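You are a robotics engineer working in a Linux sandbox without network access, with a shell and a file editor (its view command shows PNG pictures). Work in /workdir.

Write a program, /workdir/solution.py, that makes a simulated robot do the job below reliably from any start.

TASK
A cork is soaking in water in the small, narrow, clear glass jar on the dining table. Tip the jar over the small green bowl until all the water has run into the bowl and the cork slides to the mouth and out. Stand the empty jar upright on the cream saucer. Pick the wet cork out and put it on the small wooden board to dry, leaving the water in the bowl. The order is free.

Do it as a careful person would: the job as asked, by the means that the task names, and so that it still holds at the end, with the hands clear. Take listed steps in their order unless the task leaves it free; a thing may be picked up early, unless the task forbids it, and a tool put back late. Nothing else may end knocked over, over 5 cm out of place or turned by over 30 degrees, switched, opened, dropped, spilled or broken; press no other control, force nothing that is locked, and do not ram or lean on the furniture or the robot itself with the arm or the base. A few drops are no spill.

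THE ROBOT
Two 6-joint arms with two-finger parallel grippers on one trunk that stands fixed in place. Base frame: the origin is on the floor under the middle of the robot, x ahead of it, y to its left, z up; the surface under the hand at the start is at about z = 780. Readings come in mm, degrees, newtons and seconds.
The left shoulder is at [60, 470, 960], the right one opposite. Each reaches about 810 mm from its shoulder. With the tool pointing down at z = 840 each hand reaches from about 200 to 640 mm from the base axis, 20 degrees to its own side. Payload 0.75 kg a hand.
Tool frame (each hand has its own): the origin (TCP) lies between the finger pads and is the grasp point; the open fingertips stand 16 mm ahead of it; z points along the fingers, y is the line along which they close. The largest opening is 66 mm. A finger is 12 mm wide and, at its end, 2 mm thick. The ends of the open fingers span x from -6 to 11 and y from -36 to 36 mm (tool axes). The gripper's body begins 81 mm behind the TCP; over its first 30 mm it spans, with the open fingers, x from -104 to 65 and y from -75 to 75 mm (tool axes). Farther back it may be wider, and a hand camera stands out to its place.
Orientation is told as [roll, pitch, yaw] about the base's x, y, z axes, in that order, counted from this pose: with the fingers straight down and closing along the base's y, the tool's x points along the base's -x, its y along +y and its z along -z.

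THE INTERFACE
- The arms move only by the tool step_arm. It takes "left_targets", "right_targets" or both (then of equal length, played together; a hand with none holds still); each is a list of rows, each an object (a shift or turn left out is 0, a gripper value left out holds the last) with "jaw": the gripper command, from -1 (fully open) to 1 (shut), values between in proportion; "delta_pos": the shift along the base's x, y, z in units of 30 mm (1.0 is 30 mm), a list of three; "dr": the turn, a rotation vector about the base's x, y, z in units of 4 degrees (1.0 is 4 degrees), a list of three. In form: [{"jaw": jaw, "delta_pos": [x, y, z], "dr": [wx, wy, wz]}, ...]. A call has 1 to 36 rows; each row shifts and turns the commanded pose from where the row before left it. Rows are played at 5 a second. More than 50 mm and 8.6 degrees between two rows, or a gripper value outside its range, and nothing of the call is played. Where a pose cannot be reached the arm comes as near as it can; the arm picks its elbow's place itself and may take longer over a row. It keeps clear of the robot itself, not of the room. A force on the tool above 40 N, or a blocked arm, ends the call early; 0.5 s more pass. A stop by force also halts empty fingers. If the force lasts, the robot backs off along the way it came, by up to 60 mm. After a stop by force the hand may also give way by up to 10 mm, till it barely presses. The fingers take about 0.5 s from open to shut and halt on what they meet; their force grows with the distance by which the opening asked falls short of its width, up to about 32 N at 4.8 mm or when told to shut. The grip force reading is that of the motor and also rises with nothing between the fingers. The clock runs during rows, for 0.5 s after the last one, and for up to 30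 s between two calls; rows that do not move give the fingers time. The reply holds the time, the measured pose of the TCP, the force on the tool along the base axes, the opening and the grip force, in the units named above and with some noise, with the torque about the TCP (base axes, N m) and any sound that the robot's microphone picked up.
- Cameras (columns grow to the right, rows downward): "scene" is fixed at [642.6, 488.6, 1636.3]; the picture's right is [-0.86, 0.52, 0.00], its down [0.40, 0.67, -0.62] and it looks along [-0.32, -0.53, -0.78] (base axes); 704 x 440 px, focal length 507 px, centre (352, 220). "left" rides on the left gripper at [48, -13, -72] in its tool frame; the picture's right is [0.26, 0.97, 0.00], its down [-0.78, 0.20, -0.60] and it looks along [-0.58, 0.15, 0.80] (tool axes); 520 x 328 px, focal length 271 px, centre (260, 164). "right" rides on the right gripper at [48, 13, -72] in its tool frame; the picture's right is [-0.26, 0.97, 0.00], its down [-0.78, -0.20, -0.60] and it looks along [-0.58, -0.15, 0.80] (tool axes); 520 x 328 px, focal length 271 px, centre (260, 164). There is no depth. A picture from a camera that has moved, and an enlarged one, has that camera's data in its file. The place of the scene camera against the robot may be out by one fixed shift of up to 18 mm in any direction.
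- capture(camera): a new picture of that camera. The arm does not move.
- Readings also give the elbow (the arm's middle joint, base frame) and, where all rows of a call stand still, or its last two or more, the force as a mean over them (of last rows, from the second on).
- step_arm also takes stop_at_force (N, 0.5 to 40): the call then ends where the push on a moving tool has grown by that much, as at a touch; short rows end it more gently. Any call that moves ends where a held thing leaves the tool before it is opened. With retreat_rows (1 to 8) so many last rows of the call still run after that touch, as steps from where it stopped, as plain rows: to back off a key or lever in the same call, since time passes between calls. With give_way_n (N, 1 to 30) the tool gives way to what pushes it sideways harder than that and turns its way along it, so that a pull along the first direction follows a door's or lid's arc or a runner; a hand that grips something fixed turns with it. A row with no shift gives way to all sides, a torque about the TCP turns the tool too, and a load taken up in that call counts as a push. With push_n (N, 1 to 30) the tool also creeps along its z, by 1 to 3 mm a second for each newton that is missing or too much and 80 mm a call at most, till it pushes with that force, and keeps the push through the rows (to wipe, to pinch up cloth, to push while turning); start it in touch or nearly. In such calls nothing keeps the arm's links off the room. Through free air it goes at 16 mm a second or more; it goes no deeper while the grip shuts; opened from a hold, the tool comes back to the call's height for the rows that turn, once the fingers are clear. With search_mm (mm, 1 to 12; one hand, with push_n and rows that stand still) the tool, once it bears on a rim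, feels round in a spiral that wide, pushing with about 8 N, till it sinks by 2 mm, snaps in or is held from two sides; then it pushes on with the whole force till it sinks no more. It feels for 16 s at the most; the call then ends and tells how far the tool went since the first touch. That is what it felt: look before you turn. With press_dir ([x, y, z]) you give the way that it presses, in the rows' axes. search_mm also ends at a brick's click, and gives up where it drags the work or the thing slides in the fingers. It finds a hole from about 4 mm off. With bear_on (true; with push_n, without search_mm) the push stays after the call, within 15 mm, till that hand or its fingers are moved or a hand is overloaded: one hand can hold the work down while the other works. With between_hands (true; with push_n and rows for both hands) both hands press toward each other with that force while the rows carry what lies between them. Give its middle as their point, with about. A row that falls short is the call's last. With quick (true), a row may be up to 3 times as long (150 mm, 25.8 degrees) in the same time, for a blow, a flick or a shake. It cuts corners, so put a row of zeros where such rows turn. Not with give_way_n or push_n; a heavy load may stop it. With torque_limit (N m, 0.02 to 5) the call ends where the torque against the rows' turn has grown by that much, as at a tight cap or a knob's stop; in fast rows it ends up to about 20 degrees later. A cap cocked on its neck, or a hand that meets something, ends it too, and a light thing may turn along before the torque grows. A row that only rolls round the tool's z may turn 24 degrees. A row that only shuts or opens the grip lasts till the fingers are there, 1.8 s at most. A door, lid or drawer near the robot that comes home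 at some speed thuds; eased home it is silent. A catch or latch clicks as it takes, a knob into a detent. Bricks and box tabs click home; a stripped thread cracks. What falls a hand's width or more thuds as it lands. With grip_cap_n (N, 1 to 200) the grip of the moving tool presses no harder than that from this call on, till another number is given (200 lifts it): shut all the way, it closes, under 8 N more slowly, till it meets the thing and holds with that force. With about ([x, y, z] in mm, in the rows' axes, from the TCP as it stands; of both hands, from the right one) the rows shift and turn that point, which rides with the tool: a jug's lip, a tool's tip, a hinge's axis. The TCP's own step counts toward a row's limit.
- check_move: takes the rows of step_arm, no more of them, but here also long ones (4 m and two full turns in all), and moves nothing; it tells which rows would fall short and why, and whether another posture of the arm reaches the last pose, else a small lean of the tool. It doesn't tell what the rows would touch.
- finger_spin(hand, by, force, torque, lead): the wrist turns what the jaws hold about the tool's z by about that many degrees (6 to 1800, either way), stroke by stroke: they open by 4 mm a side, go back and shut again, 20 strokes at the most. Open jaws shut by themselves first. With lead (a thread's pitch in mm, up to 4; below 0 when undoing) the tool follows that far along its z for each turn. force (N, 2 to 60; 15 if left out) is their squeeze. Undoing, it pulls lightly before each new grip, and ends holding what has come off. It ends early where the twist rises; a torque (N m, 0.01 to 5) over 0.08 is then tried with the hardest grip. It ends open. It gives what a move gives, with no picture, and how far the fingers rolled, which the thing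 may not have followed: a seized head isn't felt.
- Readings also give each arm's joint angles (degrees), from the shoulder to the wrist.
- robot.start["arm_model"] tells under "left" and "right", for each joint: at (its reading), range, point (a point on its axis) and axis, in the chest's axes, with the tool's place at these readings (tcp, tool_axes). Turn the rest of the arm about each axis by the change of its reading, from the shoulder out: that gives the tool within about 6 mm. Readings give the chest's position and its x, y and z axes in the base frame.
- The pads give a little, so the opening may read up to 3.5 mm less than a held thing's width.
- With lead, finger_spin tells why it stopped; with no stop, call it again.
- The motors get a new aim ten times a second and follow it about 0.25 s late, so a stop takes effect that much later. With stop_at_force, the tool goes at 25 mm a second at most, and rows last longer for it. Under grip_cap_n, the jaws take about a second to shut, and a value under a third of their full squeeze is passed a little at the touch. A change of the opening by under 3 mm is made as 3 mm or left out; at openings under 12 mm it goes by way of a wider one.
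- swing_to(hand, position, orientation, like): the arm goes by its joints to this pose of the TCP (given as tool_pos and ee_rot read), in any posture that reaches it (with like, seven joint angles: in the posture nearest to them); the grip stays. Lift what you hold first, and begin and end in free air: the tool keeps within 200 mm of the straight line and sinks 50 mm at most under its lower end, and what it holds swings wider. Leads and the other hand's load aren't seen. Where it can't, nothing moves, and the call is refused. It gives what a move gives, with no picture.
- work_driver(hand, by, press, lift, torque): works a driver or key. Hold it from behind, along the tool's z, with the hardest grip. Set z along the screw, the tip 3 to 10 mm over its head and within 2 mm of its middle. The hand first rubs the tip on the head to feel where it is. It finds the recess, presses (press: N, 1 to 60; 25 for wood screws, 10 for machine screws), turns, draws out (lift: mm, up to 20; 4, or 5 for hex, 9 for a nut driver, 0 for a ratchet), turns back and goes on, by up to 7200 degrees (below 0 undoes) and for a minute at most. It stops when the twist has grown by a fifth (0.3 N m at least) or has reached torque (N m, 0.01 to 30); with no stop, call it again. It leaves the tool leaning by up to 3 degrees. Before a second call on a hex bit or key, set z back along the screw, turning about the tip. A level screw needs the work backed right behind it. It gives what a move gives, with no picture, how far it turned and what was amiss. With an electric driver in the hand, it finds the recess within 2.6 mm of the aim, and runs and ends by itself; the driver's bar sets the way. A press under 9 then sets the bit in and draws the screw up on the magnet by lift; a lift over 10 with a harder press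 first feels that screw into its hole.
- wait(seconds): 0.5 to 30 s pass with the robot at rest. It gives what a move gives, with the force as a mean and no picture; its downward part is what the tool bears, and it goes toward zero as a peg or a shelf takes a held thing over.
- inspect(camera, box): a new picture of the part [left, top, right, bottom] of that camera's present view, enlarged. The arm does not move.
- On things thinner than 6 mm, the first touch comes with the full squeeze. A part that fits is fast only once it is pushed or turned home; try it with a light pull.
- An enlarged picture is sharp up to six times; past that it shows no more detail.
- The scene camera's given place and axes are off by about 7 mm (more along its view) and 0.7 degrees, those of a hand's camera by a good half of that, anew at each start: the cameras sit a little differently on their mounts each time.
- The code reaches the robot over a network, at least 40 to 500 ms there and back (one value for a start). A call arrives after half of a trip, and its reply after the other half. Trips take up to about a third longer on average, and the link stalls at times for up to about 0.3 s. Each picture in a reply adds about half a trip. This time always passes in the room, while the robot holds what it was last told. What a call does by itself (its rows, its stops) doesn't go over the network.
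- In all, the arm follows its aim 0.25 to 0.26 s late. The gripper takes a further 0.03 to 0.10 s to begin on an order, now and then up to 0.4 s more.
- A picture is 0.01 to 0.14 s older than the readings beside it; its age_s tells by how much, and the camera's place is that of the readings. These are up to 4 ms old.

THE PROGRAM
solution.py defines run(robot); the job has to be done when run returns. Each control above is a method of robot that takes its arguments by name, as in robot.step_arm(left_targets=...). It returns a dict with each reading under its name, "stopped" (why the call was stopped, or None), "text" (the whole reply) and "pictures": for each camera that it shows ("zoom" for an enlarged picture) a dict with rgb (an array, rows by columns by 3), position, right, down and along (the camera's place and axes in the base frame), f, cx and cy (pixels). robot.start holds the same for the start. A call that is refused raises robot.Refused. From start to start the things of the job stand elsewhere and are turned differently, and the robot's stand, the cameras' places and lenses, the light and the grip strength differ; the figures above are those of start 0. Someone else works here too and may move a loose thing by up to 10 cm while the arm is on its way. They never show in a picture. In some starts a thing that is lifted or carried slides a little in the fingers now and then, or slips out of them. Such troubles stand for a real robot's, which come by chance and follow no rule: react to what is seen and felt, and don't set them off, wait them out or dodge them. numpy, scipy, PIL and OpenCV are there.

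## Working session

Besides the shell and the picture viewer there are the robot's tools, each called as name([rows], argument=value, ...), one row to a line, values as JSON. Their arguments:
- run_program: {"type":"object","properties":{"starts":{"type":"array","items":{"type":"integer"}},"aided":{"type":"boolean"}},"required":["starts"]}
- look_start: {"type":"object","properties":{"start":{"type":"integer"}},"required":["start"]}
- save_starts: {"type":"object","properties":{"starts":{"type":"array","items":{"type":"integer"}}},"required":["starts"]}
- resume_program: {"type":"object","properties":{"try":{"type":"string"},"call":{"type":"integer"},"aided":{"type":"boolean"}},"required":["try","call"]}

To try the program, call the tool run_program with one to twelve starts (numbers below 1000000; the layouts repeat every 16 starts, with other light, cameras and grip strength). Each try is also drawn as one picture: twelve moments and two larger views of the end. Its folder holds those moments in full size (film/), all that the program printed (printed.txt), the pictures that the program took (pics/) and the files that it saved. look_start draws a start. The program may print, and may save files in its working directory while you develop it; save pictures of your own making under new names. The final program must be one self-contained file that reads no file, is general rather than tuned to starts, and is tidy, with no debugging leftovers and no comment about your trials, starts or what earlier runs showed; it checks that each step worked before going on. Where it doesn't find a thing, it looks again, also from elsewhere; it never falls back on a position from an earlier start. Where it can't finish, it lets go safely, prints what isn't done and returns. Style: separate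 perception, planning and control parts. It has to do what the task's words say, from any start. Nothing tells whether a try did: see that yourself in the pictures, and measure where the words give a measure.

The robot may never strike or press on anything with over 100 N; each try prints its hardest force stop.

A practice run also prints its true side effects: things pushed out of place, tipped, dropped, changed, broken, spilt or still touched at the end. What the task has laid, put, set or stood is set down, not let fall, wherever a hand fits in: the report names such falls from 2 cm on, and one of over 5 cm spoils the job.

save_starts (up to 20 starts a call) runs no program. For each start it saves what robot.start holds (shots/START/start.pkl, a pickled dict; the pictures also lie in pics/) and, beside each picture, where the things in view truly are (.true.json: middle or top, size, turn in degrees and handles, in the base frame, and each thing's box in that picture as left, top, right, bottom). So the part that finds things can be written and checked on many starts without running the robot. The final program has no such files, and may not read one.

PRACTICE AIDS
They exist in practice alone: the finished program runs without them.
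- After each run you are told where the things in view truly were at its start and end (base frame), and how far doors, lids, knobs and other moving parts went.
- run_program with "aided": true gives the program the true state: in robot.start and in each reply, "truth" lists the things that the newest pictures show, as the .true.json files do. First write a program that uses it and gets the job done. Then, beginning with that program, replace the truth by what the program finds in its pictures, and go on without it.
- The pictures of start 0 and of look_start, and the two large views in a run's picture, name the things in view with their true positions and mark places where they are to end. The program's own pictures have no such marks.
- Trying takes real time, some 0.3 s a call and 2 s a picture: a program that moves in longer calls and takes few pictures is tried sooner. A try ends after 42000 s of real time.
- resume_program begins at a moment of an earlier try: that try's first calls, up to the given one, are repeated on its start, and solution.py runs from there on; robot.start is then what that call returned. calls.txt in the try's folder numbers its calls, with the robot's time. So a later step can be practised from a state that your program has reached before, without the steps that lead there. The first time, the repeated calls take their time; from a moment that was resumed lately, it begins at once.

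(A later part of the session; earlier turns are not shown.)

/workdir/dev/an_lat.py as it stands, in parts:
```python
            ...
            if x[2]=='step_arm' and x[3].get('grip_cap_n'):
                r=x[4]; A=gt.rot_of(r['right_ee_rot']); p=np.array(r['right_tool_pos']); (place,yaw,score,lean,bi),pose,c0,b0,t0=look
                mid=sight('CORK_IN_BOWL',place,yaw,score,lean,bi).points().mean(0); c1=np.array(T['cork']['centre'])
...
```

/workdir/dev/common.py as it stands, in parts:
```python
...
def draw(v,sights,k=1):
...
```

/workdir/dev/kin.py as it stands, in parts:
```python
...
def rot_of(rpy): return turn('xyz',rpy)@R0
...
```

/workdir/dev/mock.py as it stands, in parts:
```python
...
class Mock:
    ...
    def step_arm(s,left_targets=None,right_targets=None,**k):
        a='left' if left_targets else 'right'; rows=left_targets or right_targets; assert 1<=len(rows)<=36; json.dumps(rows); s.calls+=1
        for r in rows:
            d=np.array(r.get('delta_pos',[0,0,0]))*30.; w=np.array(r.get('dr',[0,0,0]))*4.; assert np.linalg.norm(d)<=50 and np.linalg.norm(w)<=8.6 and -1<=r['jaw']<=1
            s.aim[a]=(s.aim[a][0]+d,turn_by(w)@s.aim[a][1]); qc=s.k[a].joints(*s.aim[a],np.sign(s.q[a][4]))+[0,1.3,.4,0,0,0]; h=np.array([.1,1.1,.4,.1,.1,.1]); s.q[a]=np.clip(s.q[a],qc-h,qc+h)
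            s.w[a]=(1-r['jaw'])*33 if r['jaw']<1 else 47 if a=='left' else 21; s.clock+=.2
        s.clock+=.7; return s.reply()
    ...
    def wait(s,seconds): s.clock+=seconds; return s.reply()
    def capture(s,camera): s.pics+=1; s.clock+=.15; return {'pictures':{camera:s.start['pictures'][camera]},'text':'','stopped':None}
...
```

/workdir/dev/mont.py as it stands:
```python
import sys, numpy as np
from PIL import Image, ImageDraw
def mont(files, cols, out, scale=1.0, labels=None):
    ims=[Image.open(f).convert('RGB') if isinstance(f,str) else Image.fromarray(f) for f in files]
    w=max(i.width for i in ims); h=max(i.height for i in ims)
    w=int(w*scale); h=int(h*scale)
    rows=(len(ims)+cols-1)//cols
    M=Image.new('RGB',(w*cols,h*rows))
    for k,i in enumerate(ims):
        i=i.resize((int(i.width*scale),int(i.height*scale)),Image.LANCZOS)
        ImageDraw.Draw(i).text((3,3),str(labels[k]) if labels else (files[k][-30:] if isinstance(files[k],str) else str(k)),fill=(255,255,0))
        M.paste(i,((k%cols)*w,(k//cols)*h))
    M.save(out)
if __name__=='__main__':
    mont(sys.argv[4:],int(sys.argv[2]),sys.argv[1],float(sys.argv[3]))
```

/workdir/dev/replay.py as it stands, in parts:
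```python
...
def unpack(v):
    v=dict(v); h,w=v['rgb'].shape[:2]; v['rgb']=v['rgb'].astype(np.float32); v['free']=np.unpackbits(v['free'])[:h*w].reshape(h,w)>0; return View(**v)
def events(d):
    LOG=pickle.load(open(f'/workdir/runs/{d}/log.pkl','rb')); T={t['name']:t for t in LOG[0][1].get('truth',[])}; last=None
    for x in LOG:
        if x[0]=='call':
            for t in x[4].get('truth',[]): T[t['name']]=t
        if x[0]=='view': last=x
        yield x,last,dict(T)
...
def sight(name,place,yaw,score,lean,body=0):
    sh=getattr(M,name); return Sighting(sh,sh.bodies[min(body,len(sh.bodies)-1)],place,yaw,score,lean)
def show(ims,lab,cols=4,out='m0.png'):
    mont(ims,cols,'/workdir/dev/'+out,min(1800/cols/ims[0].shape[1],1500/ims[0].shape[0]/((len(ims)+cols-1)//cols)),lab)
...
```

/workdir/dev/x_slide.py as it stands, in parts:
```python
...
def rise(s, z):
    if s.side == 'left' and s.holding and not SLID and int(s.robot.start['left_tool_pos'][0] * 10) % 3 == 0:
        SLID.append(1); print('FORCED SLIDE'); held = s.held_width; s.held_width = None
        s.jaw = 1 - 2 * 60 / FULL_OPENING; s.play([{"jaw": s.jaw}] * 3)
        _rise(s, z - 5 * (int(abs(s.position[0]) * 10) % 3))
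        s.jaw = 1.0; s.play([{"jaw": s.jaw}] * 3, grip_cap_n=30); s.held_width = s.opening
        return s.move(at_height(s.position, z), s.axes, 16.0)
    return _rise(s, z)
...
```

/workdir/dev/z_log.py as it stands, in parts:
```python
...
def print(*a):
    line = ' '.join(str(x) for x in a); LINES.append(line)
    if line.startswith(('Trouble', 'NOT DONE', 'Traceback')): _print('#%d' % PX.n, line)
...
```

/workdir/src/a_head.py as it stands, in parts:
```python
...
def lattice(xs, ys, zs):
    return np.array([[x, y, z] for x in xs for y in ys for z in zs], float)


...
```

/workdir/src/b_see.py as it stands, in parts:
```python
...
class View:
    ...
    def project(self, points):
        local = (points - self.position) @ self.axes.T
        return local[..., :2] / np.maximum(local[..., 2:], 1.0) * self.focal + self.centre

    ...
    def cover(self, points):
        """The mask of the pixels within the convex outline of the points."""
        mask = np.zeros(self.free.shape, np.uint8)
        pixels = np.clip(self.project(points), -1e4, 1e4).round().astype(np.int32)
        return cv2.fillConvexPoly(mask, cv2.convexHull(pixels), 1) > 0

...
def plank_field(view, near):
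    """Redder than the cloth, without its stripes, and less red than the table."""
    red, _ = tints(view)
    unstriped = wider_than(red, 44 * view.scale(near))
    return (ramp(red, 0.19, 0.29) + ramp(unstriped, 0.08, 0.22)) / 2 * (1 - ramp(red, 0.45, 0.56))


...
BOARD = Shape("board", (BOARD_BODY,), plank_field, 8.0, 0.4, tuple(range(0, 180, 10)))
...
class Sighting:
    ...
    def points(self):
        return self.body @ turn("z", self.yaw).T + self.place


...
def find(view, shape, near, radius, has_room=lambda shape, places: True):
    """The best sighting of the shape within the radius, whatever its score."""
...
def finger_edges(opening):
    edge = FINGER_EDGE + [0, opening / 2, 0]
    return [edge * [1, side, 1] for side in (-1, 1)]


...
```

```bash
cd /workdir/dev; cat > t_miss.py <<'E'
from replay import *
ims=[];lab=[]
for a in sys.argv[1:]:
    d,nn=a.split('#')
    for x,lv,T in events(d):
        if x[0]=='find' and x[1]==int(nn) and x[2].startswith('CORK'):
            v=unpack(lv[3]); pos,A=lv[4]; w=lv[5]
            s=sight(x[2],*x[5]); 
            im=(np.clip(v.rgb,0,255)/255)**.7*255; im=cv2.resize(im.astype(np.uint8),None,fx=2,fy=2,interpolation=cv2.INTER_CUBIC)
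            for e in finger_edges(w):
                u=((v.project(e@A.T+v.pivot)+.5)*2-.5).astype(np.int32); cv2.polylines(im,[u],False,(255,0,255),1)
            mid=s.points().mean(0)
            for p,c in ((mid,(0,255,255)),(v.pivot+A[:,2]*((mid-v.pivot)@A[:,2]),(255,0,0))):
                cv2.circle(im,tuple(((v.project(p)+.5)*2).astype(int)),4,c,-1)
            cam=A.T@(v.position-v.pivot)
            print(a,'cam in tool',cam,'mid in tool',A.T@(mid-v.pivot),'true',T['cork']['centre'],'mid',mid, 'pivot-pos',v.pivot-pos)
            ims.append(im); lab.append(a)
show(ims,lab,2)
E
python t_miss.py 018_start441#54 018_start441#80 018_start443#77 018_start444#62
```

```text
018_start441#54 cam in tool [ 49.6  15.4 -79.6] mid in tool [-7.2 -0.9 43.5] true [506.0, -49.0, 798.0] mid [504.5 -45.4 800.3] pivot-pos [-0.6  0.2 -0. ]
018_start441#80 cam in tool [ 49.7  15.2 -79.5] mid in tool [ 2.6 -4.9 45.2] true [520.0, -28.0, 798.0] mid [518.2 -23.1 801.5] pivot-pos [-1.3  0.5 -0.1]
018_start443#77 cam in tool [ 52.8   9.4 -82.3] mid in tool [-1.7  4.  45.5] true [499.0, -70.0, 798.0] mid [497.9 -70.7 797.3] pivot-pos [ 0.1 -0.5 -0.1]
018_start444#62 cam in tool [ 49.2  13.  -74.7] mid in tool [ 4.1  3.6 50.3] true [503.0, -132.0, 797.0] mid [ 506.5 -135.2  791.2] pivot-pos [-0.1 -0.3 -0.2]
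```

View /workdir/dev/m0.png

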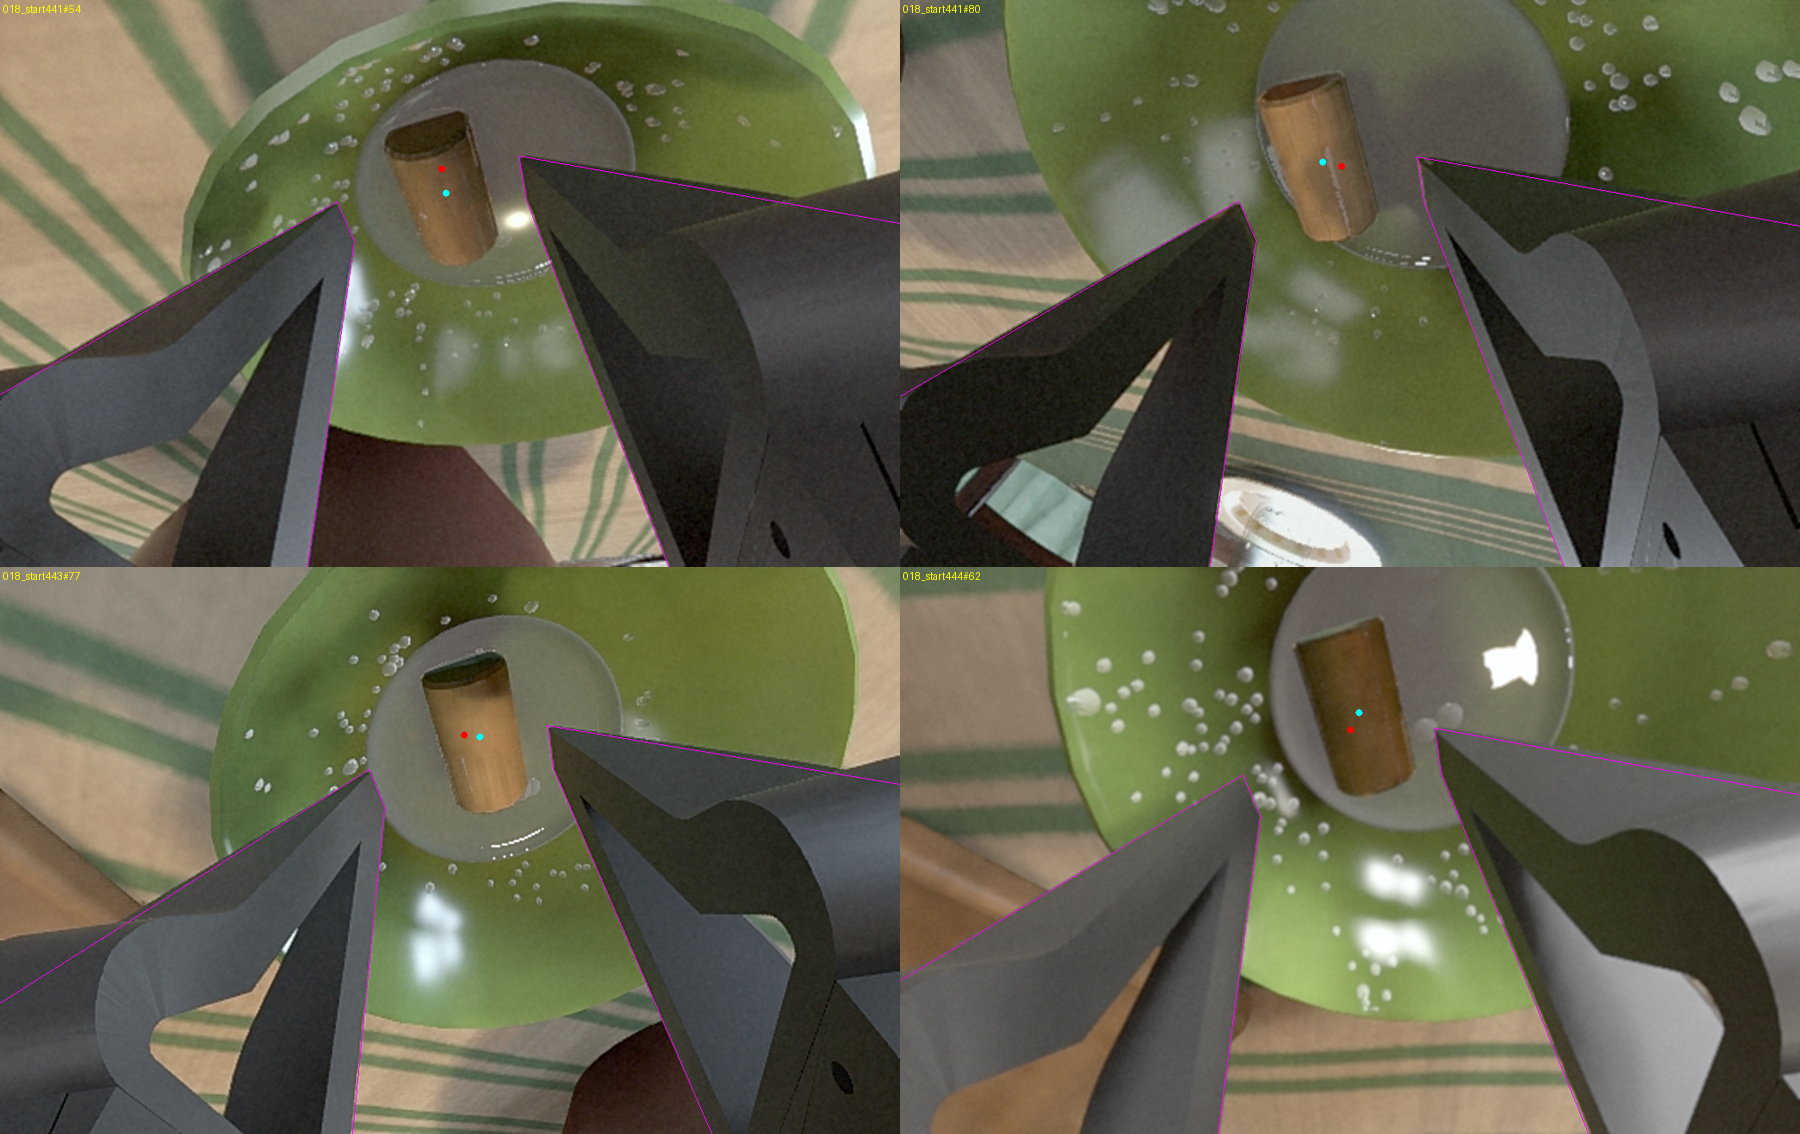

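```bash
cd /workdir; sed -n 76,90p runs/018_start443/calls.txt | cut -c1-200; cat > solution.py <<'E'
import numpy as np
def run(robot):
    def show(tag, r):
        t = {x['name']: x for x in r.get('truth', [])}
        print(tag, r.get('clock'), r.get('right_tool_pos'), r.get('right_gripper_width'), r.get('right_grip_force'), r.get('right_wrist_force'),
              *[(n, t[n]['centre'], t[n]['tilt'], t[n]['yaw']) for n in ('cork', 'bowl') if n in t], r['stopped'])
    show('start', robot.start)
    show('cap', robot.capture(camera='right'))
    show('wait', robot.wait(seconds=2))
    for i in range(9):
        r = robot.step_arm(right_targets=[{'delta_pos': [0.15 / 30, 0.15 / 30, -1.2 / 30]}, {}])
        show('step %d' % i, r)
        show('cap', robot.capture(camera='right'))
E
```

```text
76 121.3 s step_arm
77 121.5 s capture
78 122.8 s step_arm
79 124.1 s step_arm
80 125.3 s step_arm
81 126.6 s step_arm
82 127.8 s step_arm
83 129.3 s step_arm
84 130.6 s step_arm
85 131.8 s step_arm
86 133.4 s step_arm
87 135.1 s step_arm
88 136.5 s step_arm
89 138.5 s step_arm
90 140.6 s step_arm
```

resume_program(try="018_start443", call=81, aided=true)

```text
start 443: the program ran to its end; ended at 141 s after 20 calls; force stops 0; side effects: prep bowl is still touched; picture: runs/019_start443/film.png
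truly, at the start (base frame, mm): glass jar middle [470.0, 70.0, 828.0], turned -90.0 degrees; bowl middle [510.0, -67.0, 812.0], turned 81.0 degrees; saucer middle [470.0, 230.0, 789.0], turned -90.0 degrees; wooden board middle [470.0, -280.0, 791.0], turned -90.0 degrees
truly, at the end (base frame, mm): glass jar middle [471.0, 238.0, 833.0], turned -74.0 degrees; bowl middle [509.0, -68.0, 812.0], turned 82.0 degrees; saucer middle [471.0, 230.0, 789.0], turned -90.0 degrees; cork middle [502.0, -69.0, 798.0], turned 86.0 degrees; wooden board middle [470.0, -280.0, 791.0], turned -90.0 degrees; table cloth middle [796.0, -19.0, 770.0], its own corners [[264.0, 68.0, 596.0], [733.0, -509.0, 557.0], [1381.0, -111.0, 645.0], [855.0, 513.0, 601.0]], 87% lying open; stale round loaf middle [803.0, -24.0, 814.0], turned -90.0 degrees; terracotta bowl middle [804.0, -24.0, 836.0], turned -90.0 degrees; bread loaf middle [816.0, -22.0, 872.0]
2.8] ('cork', [499.0, -70.0, 798.0], 90, 82.0) ('bowl', [510.0, -67.0, 811.0], 0, 81.0) None
step 0 130.5 [496.2, -73.0, 816.9] 40.0 0.0 [-17.4, -15.9, 2.8] ('cork', [499.0, -70.0, 798.0], 90, 82.0) ('bowl', [510.0, -67.0, 811.0], 0, 81.0) None
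cap None None None None None ('cork', [499.0, -70.0, 798.0], 90, 82.0) ('bowl', [510.0, -67.0, 811.0], 0, 81.0) None
step 1 131.8 [496.8, -72.5, 816.6] 40.0 0.1 [-5.2, -4.1, 3.0] ('cork', [499.0, -70.0, 798.0], 90, 82.0) ('bowl', [510.0, -67.0, 811.0], 0, 81.0) None
cap None None None None None ('cork', [499.0, -70.0, 798.0], 90, 82.0) ('bowl', [510.0, -67.0, 811.0], 0, 81.0) None
step 2 133.1 [496.6, -72.5, 815.8] 40.0 0.0 [-12.8, -11.1, 3.3] ('cork', [499.0, -70.0, 798.0], 90, 82.0) ('bowl', [510.0, -67.0, 811.0], 0, 81.0) None
cap None None None None None ('cork', [499.0, -70.0, 798.0], 90, 82.0) ('bowl', [510.0, -67.0, 811.0], 0, 81.0) None
step 3 134.4 [496.9, -72.2, 814.8] 40.0 0.1 [-8.0, -8.5, 3.6] ('cork', [499.0, -70.0, 798.0], 90, 82.0) ('bowl', [510.0, -67.0, 811.0], 0, 81.0) None
cap None None None None None ('cork', [499.0, -70.0, 798.0], 90, 82.0) ('bowl', [510.0, -67.0, 811.0], 0, 81.0) None
step 4 135.7 [496.9, -71.9, 814.1] 39.8 0.1 [-12.8, -12.0, 4.0] ('cork', [499.0, -70.0, 798.0], 90, 82.0) ('bowl', [510.0, -67.0, 812.0], 0, 81.0) None
cap None None None None None ('cork', [499.0, -70.0, 798.0], 91, 82.0) ('bowl', [510.0, -67.0, 812.0], 0, 81.0) None
step 5 137.0 [497.9, -70.8, 814.1] 40.0 0.0 [1.6, 0.3, 5.2] ('cork', [502.0, -69.0, 798.0], 91, 81.0) ('bowl', [510.0, -67.0, 811.0], 0, 81.0) None
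cap None None None None None ('cork', [502.0, -69.0, 798.0], 90, 81.0) ('bowl', [510.0, -67.0, 811.0], 0, 81.0) None
step 6 138.3 [497.5, -70.9, 813.3] 40.0 0.0 [-3.7, -4.0, 4.3] ('cork', [502.0, -69.0, 798.0], 90, 81.0) ('bowl', [510.0, -67.0, 811.0], 0, 81.0) None
cap None None None None None ('cork', [502.0, -69.0, 798.0], 90, 81.0) ('bowl', [510.0, -67.0, 811.0], 0, 81.0) None
step 7 139.6 [497.2, -71.2, 811.1] 39.8 0.0 [-8.3, -8.2, 4.8] ('cork', [502.0, -68.0, 798.0], 90, 86.0) ('bowl', [509.0, -68.0, 812.0], 1, 82.0) None
cap None None None None None ('cork', [502.0, -69.0, 798.0], 90, 86.0) ('bowl', [509.0, -68.0, 812.0], 1, 82.0) None
step 8 140.8 [497.5, -70.9, 810.7] 39.8 0.1 [-9.5, -8.1, 5.1] ('cork', [502.0, -69.0, 798.0], 90, 86.0) ('bowl', [509.0, -68.0, 812.0], 1, 82.0) None
cap None None None None None ('cork', [502.0, -69.0, 798.0], 90, 86.0) ('bowl', [509.0, -68.0, 812.0], 1, 82.0) None
```

```bash
cd /workdir/runs/019_start443; ls pics | head -40; cd /workdir/dev; python - <<'E'
from common import *
fs=sorted(glob.glob('/workdir/runs/019_start443/pics/*right.png'))
ims=[cv2.resize(cv2.imread(f)[...,::-1],None,fx=1.7,fy=1.7,interpolation=cv2.INTER_CUBIC) for f in (fs[0],fs[-5],fs[-4],fs[-1])]
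mont(ims,2,'m0.png',1.0,[os.path.basename(f) for f in (fs[0],fs[-5],fs[-4],fs[-1])])
E
```

```text
102_right.json
102_right.png
105_right.json
105_right.png
108_right.json
108_right.png
110_right.json
110_right.png
112_right.json
112_right.png
114_right.json
114_right.png
116_right.json
116_right.png
119_right.json
119_right.png
121_right.json
121_right.png
123_right.json
123_right.png
```

View /workdir/dev/m0.png

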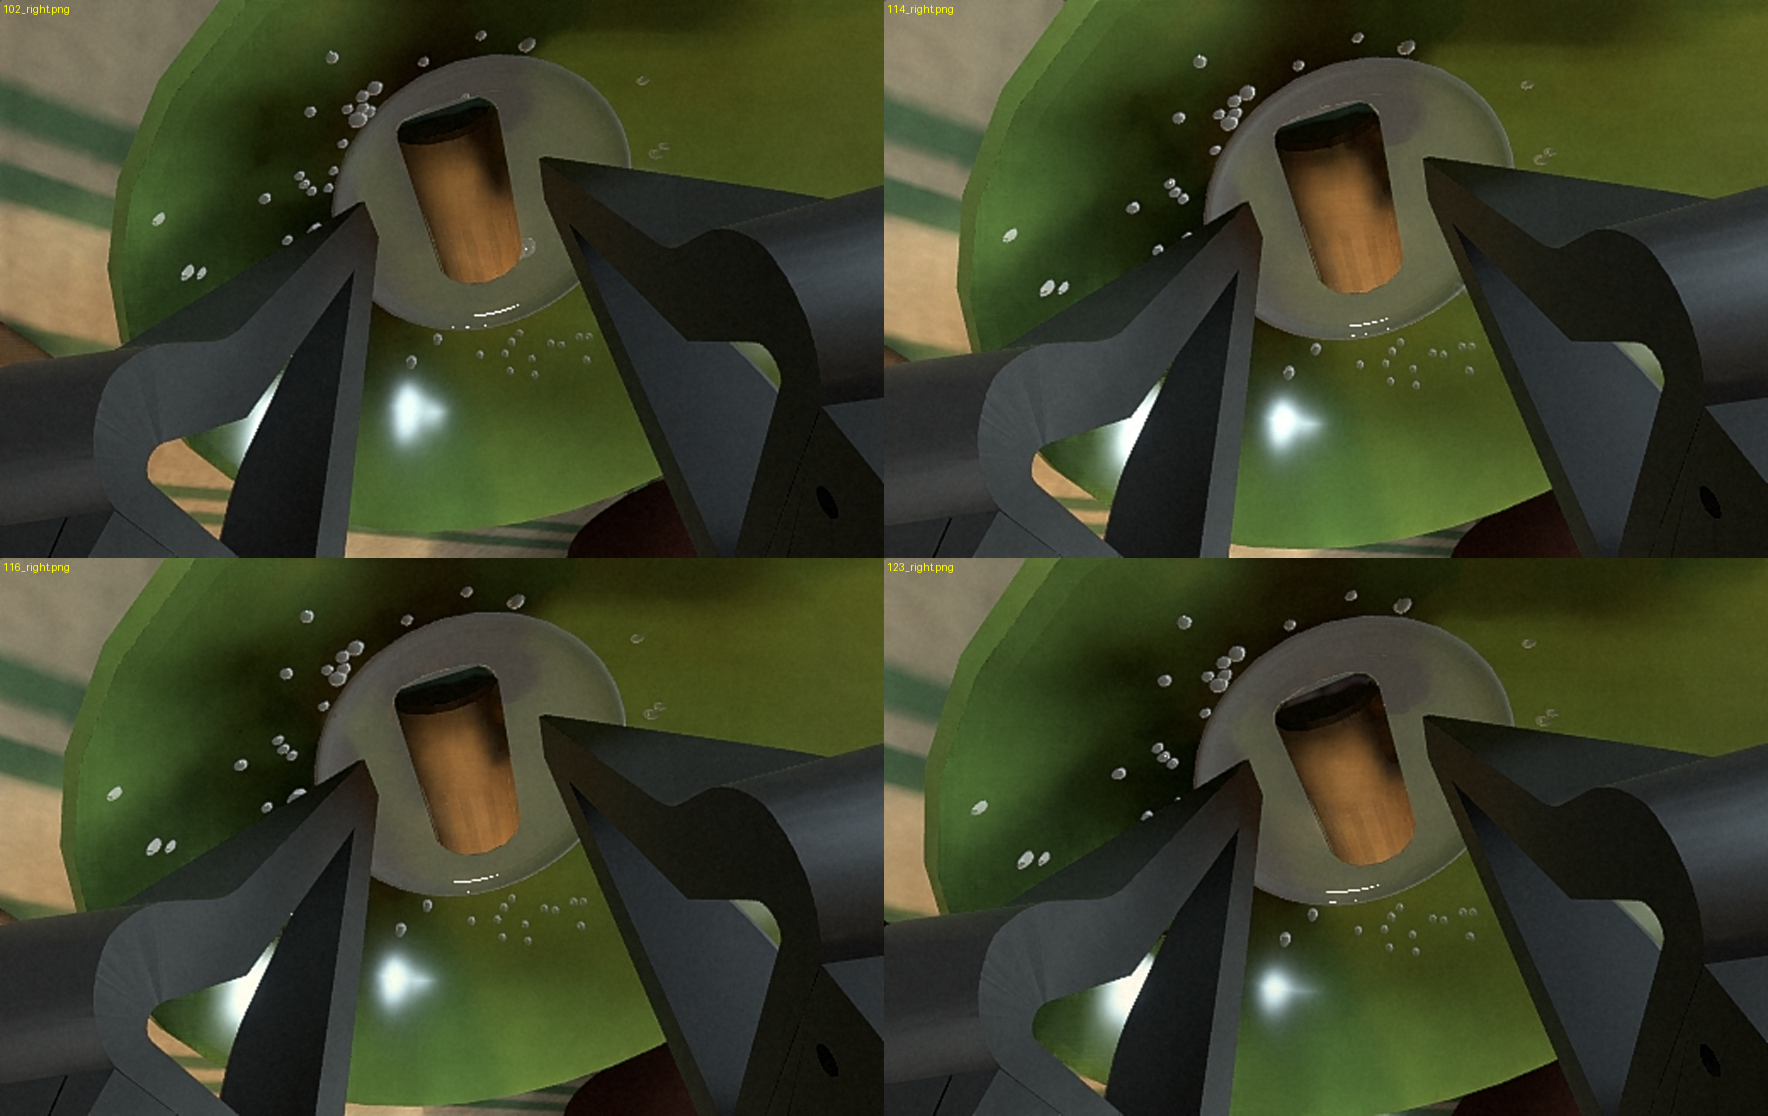

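```bash
cd /workdir/dev; python - <<'E'
from replay import *
ims=[];lab=[]
for d in sorted(x for x in os.listdir('../runs') if x[:3] in('016','018')):
    if not os.path.exists(f'../runs/{d}/log.pkl'): continue
    out=[]
    for x,lv,T in events(d):
        if x[0]=='find' and x[2]=='BOARD' and x[3] is None:
            s=sight('BOARD',*x[5]); out.append('%s%.2f %s'%('H' if lv[6] else '',s.score,(s.place-T['wooden board']['centre'])[:2].round()))
            if lv[6]:
                v=unpack(lv[3]); ims.append(draw(v,[s])); lab.append(f'{d} #{x[1]}')
    print(d,' | '.join(out),'end',(np.array(T['cork']['centre'])-T['wooden board']['centre'])[:2])
show(ims,lab,4)
E
```

```text
016_start416 0.73 [ 7. -8.] | 0.76 [-6. -8.] | 0.83 [-1. -5.] | 0.76 [ -0. -12.] | 0.75 [-5. -8.] | 0.75 [  8. -13.] | 0.79 [ -5. -12.] end [-55. 112.]
016_start418 0.90 [-0. -5.] | 0.86 [-1. -4.] | H0.87 [-1. -2.] | 0.89 [-1. -4.] end [4. 1.]
016_start421 0.90 [-3.  0.] | 0.87 [-1.  1.] | H0.78 [ 3. -1.] | 0.91 [-1. -0.] end [4. 1.]
016_start423 0.80 [-1. -3.] | 0.84 [-2. -3.] | 0.69 [ 3. -8.] | 0.84 [-2. -3.] | 0.68 [ 2. -8.] | 0.85 [-1. -3.] | 0.67 [ 3. -7.] end [-121.   97.]
016_start424 0.87 [ 1. -3.] | 0.88 [ 3. -5.] | H0.69 [-3. -0.] | 0.90 [ 2. -5.] end [-2.  4.]
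016_start425 0.78 [-2.  2.] | 0.78 [-3.  2.] | H0.84 [-2.  4.] | 0.79 [-1.  2.] end [-2.  0.]
016_start427 0.83 [-5. -6.] | 0.83 [-5. -5.] | 0.83 [-4. -5.] | H0.77 [9. 4.] | 0.79 [-7. -8.] end [8. 0.]
016_start428 0.89 [  1. -18.] | 0.86 [ -2. -20.] | H0.93 [ 6. -7.] | 0.88 [  3. -22.] end [ 8. -6.]
018_start433 0.68 [-11.   3.] | H0.64 [-6. -3.] | 0.65 [-5.  4.] end [0. 2.]
018_start436 0.81 [-10.  11.] | H0.62 [3. 8.] | 0.79 [-9. 10.] end [10.  5.]
018_start437 0.86 [-4.  4.] | H0.76 [-4.  1.] | 0.84 [-2.  5.] end [-3.  2.]
018_start439 0.82 [ 4. -2.] | H0.78 [ 3. 11.] | 0.88 [ 0. -0.] end [ 0. 11.]
018_start440 0.84 [-3. -2.] | H0.82 [-0. -5.] | 0.84 [-2. -1.] end [7. 2.]
018_start441 0.83 [-1.  3.] | 0.82 [-2.  1.] | H0.59 [-6. -5.] | 0.88 [-1.  1.] end [ 0. -4.]
018_start442 0.82 [-4. -2.] | H0.49 [-1. -5.] | 0.82 [-3. -2.] end [2. 4.]
018_start443 0.84 [ 0. -9.] | 0.81 [ 3. -8.] | H0.63 [-5. -5.] | 0.83 [-0. -6.] end [-4. -8.]
018_start444 0.84 [  0. -19.] | 0.68 [  3. -27.] | H0.49 [ -5. -40.] | 0.82 [ -9. -24.] end [-17. -48.]
018_start445 0.90 [-0. -4.] | H0.84 [ 2. -2.] | 0.91 [-0. -4.] end [1. 0.]
018_start446 0.92 [-2.  1.] | H0.73 [7. 4.] | 0.91 [ 5. -0.] end [8. 4.]
018_start447 0.81 [-5.  1.] | H0.82 [-3.  2.] | 0.84 [-6.  1.] end [-3.  9.]
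```

View /workdir/dev/m0.png

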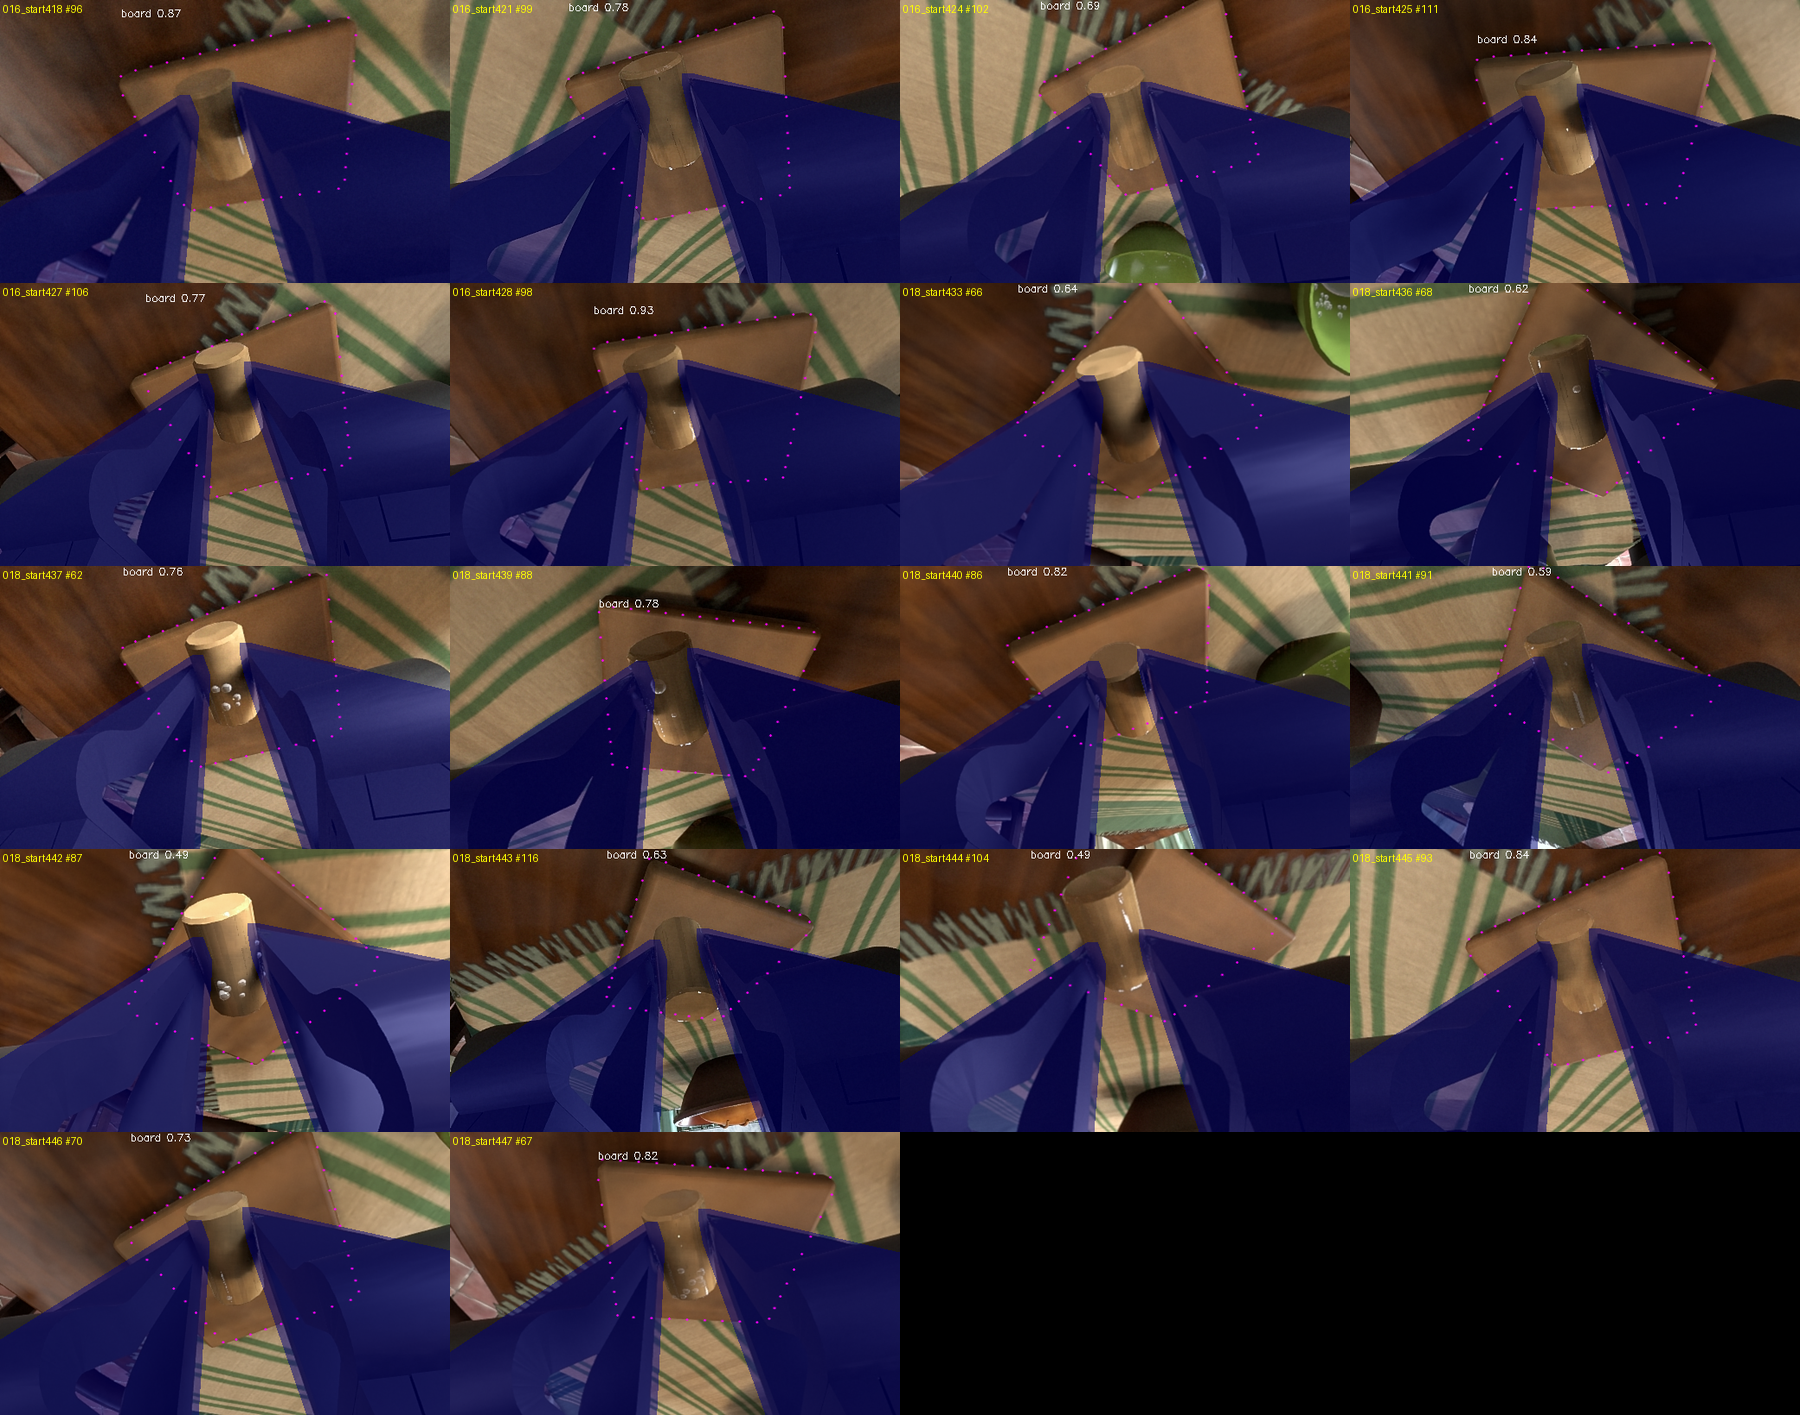

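```bash
cd /workdir/dev; cat > t_bmask.py <<'E'
from replay import *
ims=[];lab=[]
for d in sorted(x for x in os.listdir('../runs') if x[:3] in('011','015','016','018')):
    if not os.path.exists(f'../runs/{d}/log.pkl'): continue
    cork=load=None
    for x,lv,T in events(d):
        if x[0]=='find' and x[2].startswith('CORK'):
            try: cork=sight(x[2],*x[5])
            except Exception: pass
        if x[0]=='call' and x[2]=='step_arm' and x[3].get('grip_cap_n') and 'right_targets' in x[3]:
            r=x[4]; A=gt.rot_of(r['right_ee_rot']); load=(cork.points()-r['right_tool_pos'])@A
        if x[0]=='find' and x[2]=='BOARD' and x[3] is None and lv[6]:
            v=unpack(lv[3]); near,radius=x[4][:2]; s0=find(v,BOARD,near,radius); tb=np.array(T['wooden board']['centre'])
            out=['%.2f %-11s'%(s0.score,(s0.place-tb)[:2].round())]
            for k in (13,25):
                h=cv2.dilate(v.cover(load@lv[4][1].T+v.pivot).astype(np.uint8),np.ones((k,k),np.uint8))>0
                v2=replace(v,free=v.free&~h); s=find(v2,BOARD,near,radius); out.append('%.2f %-11s'%(s.score,(s.place-tb)[:2].round()))
            print(d,' | '.join(out))
            if d[:3]=='018': ims.append(draw(v2,[s])); lab.append(f'{d} #{x[1]}')
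show(ims,lab,4)
E
python t_bmask.py
```

```text
011_start203 0.69 [-0.  1.]   | 0.69 [-0.  1.]   | 0.69 [-0.  1.]  
011_start206 0.72 [ 7. -7.]   | 0.72 [ 7. -7.]   | 0.72 [ 7. -7.]  
011_start207 0.68 [-2.  1.]   | 0.68 [-2.  1.]   | 0.68 [-2.  1.]  
011_start208 0.68 [1. 0.]     | 0.68 [1. 0.]     | 0.68 [1. 0.]    
011_start211 0.63 [-4.  5.]   | 0.63 [-4.  5.]   | 0.60 [-4.  5.]  
015_start201 0.82 [-0. -5.]   | 0.84 [ 1. -6.]   | 0.84 [ 1. -6.]  
015_start207 0.86 [-3.  1.]   | 0.86 [-3.  1.]   | 0.86 [-3.  1.]  
015_start400 0.77 [ -2. -10.] | 0.69 [ -2. -10.] | 0.67 [ -2. -10.]
015_start401 0.78 [-3. -5.]   | 0.78 [-3. -5.]   | 0.79 [-2. -5.]  
015_start402 0.62 [7. 6.]     | 0.62 [7. 6.]     | 0.58 [1. 1.]    
015_start403 0.76 [-4. -2.]   | 0.76 [-4. -2.]   | 0.71 [-4. -2.]  
015_start404 0.76 [-2.  2.]   | 0.76 [-2.  2.]   | 0.76 [-2.  2.]  
015_start405 0.67 [ 5. -3.]   | 0.67 [ 5. -3.]   | 0.67 [ 5. -3.]  
015_start406 0.63 [ 1. -4.]   | 0.63 [ 1. -4.]   | 0.63 [ 1. -4.]  
015_start408 0.79 [4. 3.]     | 0.78 [4. 3.]     | 0.75 [4. 3.]    
015_start409 0.75 [ 3. -7.]   | 0.82 [1. 1.]     | 0.84 [1. 1.]    
015_start411 0.69 [6. 5.]     | 0.69 [6. 5.]     | 0.69 [6. 5.]    
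016_start418 0.87 [-1. -2.]   | 0.87 [-1. -2.]   | 0.87 [-1. -2.]  
016_start421 0.78 [ 3. -1.]   | 0.78 [ 3. -1.]   | 0.68 [ 3. -1.]  
016_start424 0.69 [-3. -0.]   | 0.69 [-3. -0.]   | 0.69 [-2. -0.]  
016_start425 0.84 [-2.  4.]   | 0.84 [-2.  4.]   | 0.83 [-2.  4.]  
016_start427 0.77 [9. 4.]     | 0.77 [9. 3.]     | 0.73 [9. 2.]    
016_start428 0.94 [ 7. -8.]   | 0.93 [ 7. -8.]   | 0.82 [ 7. -7.]  
018_start433 0.64 [-6. -3.]   | 0.64 [-6. -3.]   | 0.60 [-6. -3.]  
018_start436 0.62 [3. 8.]     | 0.62 [3. 8.]     | 0.62 [3. 8.]    
018_start437 0.76 [-4.  1.]   | 0.76 [-4.  1.]   | 0.76 [-4.  1.]  
018_start439 0.78 [ 3. 11.]   | 0.78 [ 3. 11.]   | 0.78 [ 3. 11.]  
018_start440 0.82 [-0. -4.]   | 0.87 [-0. -4.]   | 0.85 [-1. -4.]  
018_start441 0.59 [-6. -5.]   | 0.59 [-6. -5.]   | 0.59 [-6. -5.]  
018_start442 0.49 [-1. -5.]   | 0.49 [-1. -5.]   | 0.48 [-1. -5.]  
018_start443 0.62 [-6. -5.]   | 0.61 [-3. -5.]   | 0.58 [-3. -5.]  
018_start444 0.50 [ -5. -40.] | 0.53 [-10. -40.] | 0.52 [-10. -43.]
018_start445 0.84 [ 2. -2.]   | 0.84 [ 2. -2.]   | 0.84 [ 2. -2.]  
018_start446 0.73 [7. 4.]     | 0.73 [7. 4.]     | 0.69 [7. 4.]    
018_start447 0.82 [-3.  2.]   | 0.82 [-3.  2.]   | 0.82 [-3.  2.]  
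```

View /workdir/dev/m0.png

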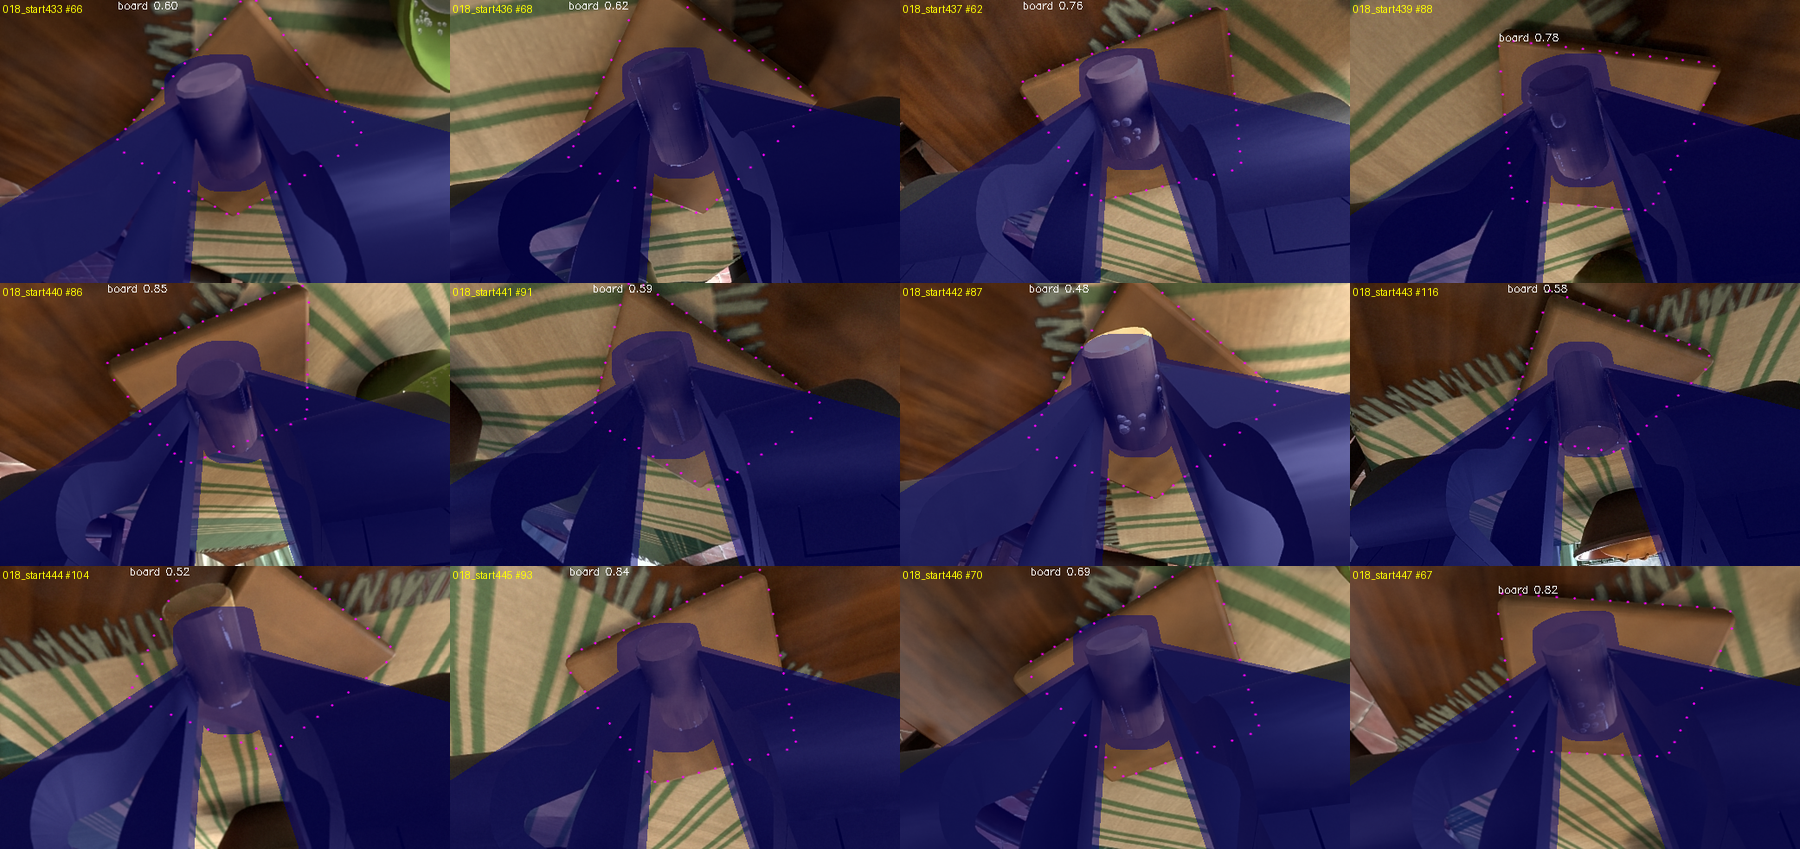

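```bash
cd /workdir/dev; cat > t_bmask.py <<'E'
from replay import *
ims=[];lab=[]
for d in sorted(x for x in os.listdir('../runs') if x[:3] in('011','015','016','018')):
    if not os.path.exists(f'../runs/{d}/log.pkl'): continue
    for x,lv,T in events(d):
        if x[0]=='find' and x[2]=='BOARD' and x[3] is None and lv[6]:
            v=unpack(lv[3]); near,radius=x[4][:2]; tb=np.array(T['wooden board']['centre']); out=[]
            for L in (32,):
                h=v.cover(lattice([-L+4,L],[-14,14],[-5,20])@lv[4][1].T+v.pivot)
                v2=replace(v,free=v.free&~h); s=find(v2,BOARD,near,radius); out.append('%.2f %-11s'%(s.score,(s.place-tb)[:2].round()))
            print(d,' | '.join(out))
            if d[-3:] in('444','442'):
                ims.append(draw(v2,[s],2)); lab.append(f'{d} #{x[1]}')
                ims.append(cv2.resize(np.repeat((np.clip(plank_field(v,near),0,1)*255).astype(np.uint8)[...,None],3,2),None,fx=2,fy=2)); lab.append('field')
show(ims,lab,2)
E
python t_bmask.py
```

```text
011_start203 0.69 [-0.  1.]  
011_start206 0.76 [-2. -2.]  
011_start207 0.66 [-3.  1.]  
011_start208 0.63 [ 6. -3.]  
011_start211 0.53 [1. 2.]    
015_start201 0.81 [0. 1.]    
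015_start207 0.68 [-3.  2.]  
015_start400 0.59 [ -2. -10.]
015_start401 0.53 [-2. -4.]  
015_start402 0.47 [7. 5.]    
015_start403 0.62 [ 6. -7.]  
015_start404 0.67 [-2.  2.]  
015_start405 0.55 [ 5. -3.]  
015_start406 0.62 [ 0. -4.]  
015_start408 0.57 [6. 6.]    
015_start409 0.64 [1. 1.]    
015_start411 0.69 [0. 1.]    
016_start418 0.69 [-1. -2.]  
016_start421 0.62 [ 3. -0.]  
016_start424 0.49 [-2. -0.]  
016_start425 0.71 [-2.  4.]  
016_start427 0.65 [9. 4.]    
016_start428 0.70 [-5.  0.]  
018_start433 0.49 [-6. -3.]  
018_start436 0.64 [0. 9.]    
018_start437 0.65 [-4.  1.]  
018_start439 0.60 [4. 9.]    
018_start440 0.75 [-2. -5.]  
018_start441 0.55 [-6. -5.]  
018_start442 0.45 [-1. -5.]  
018_start443 0.56 [-3. -5.]  
018_start444 0.46 [-10. -39.]
018_start445 0.73 [ 3. -1.]  
018_start446 0.57 [7. 4.]    
018_start447 0.76 [-3.  2.]  
```

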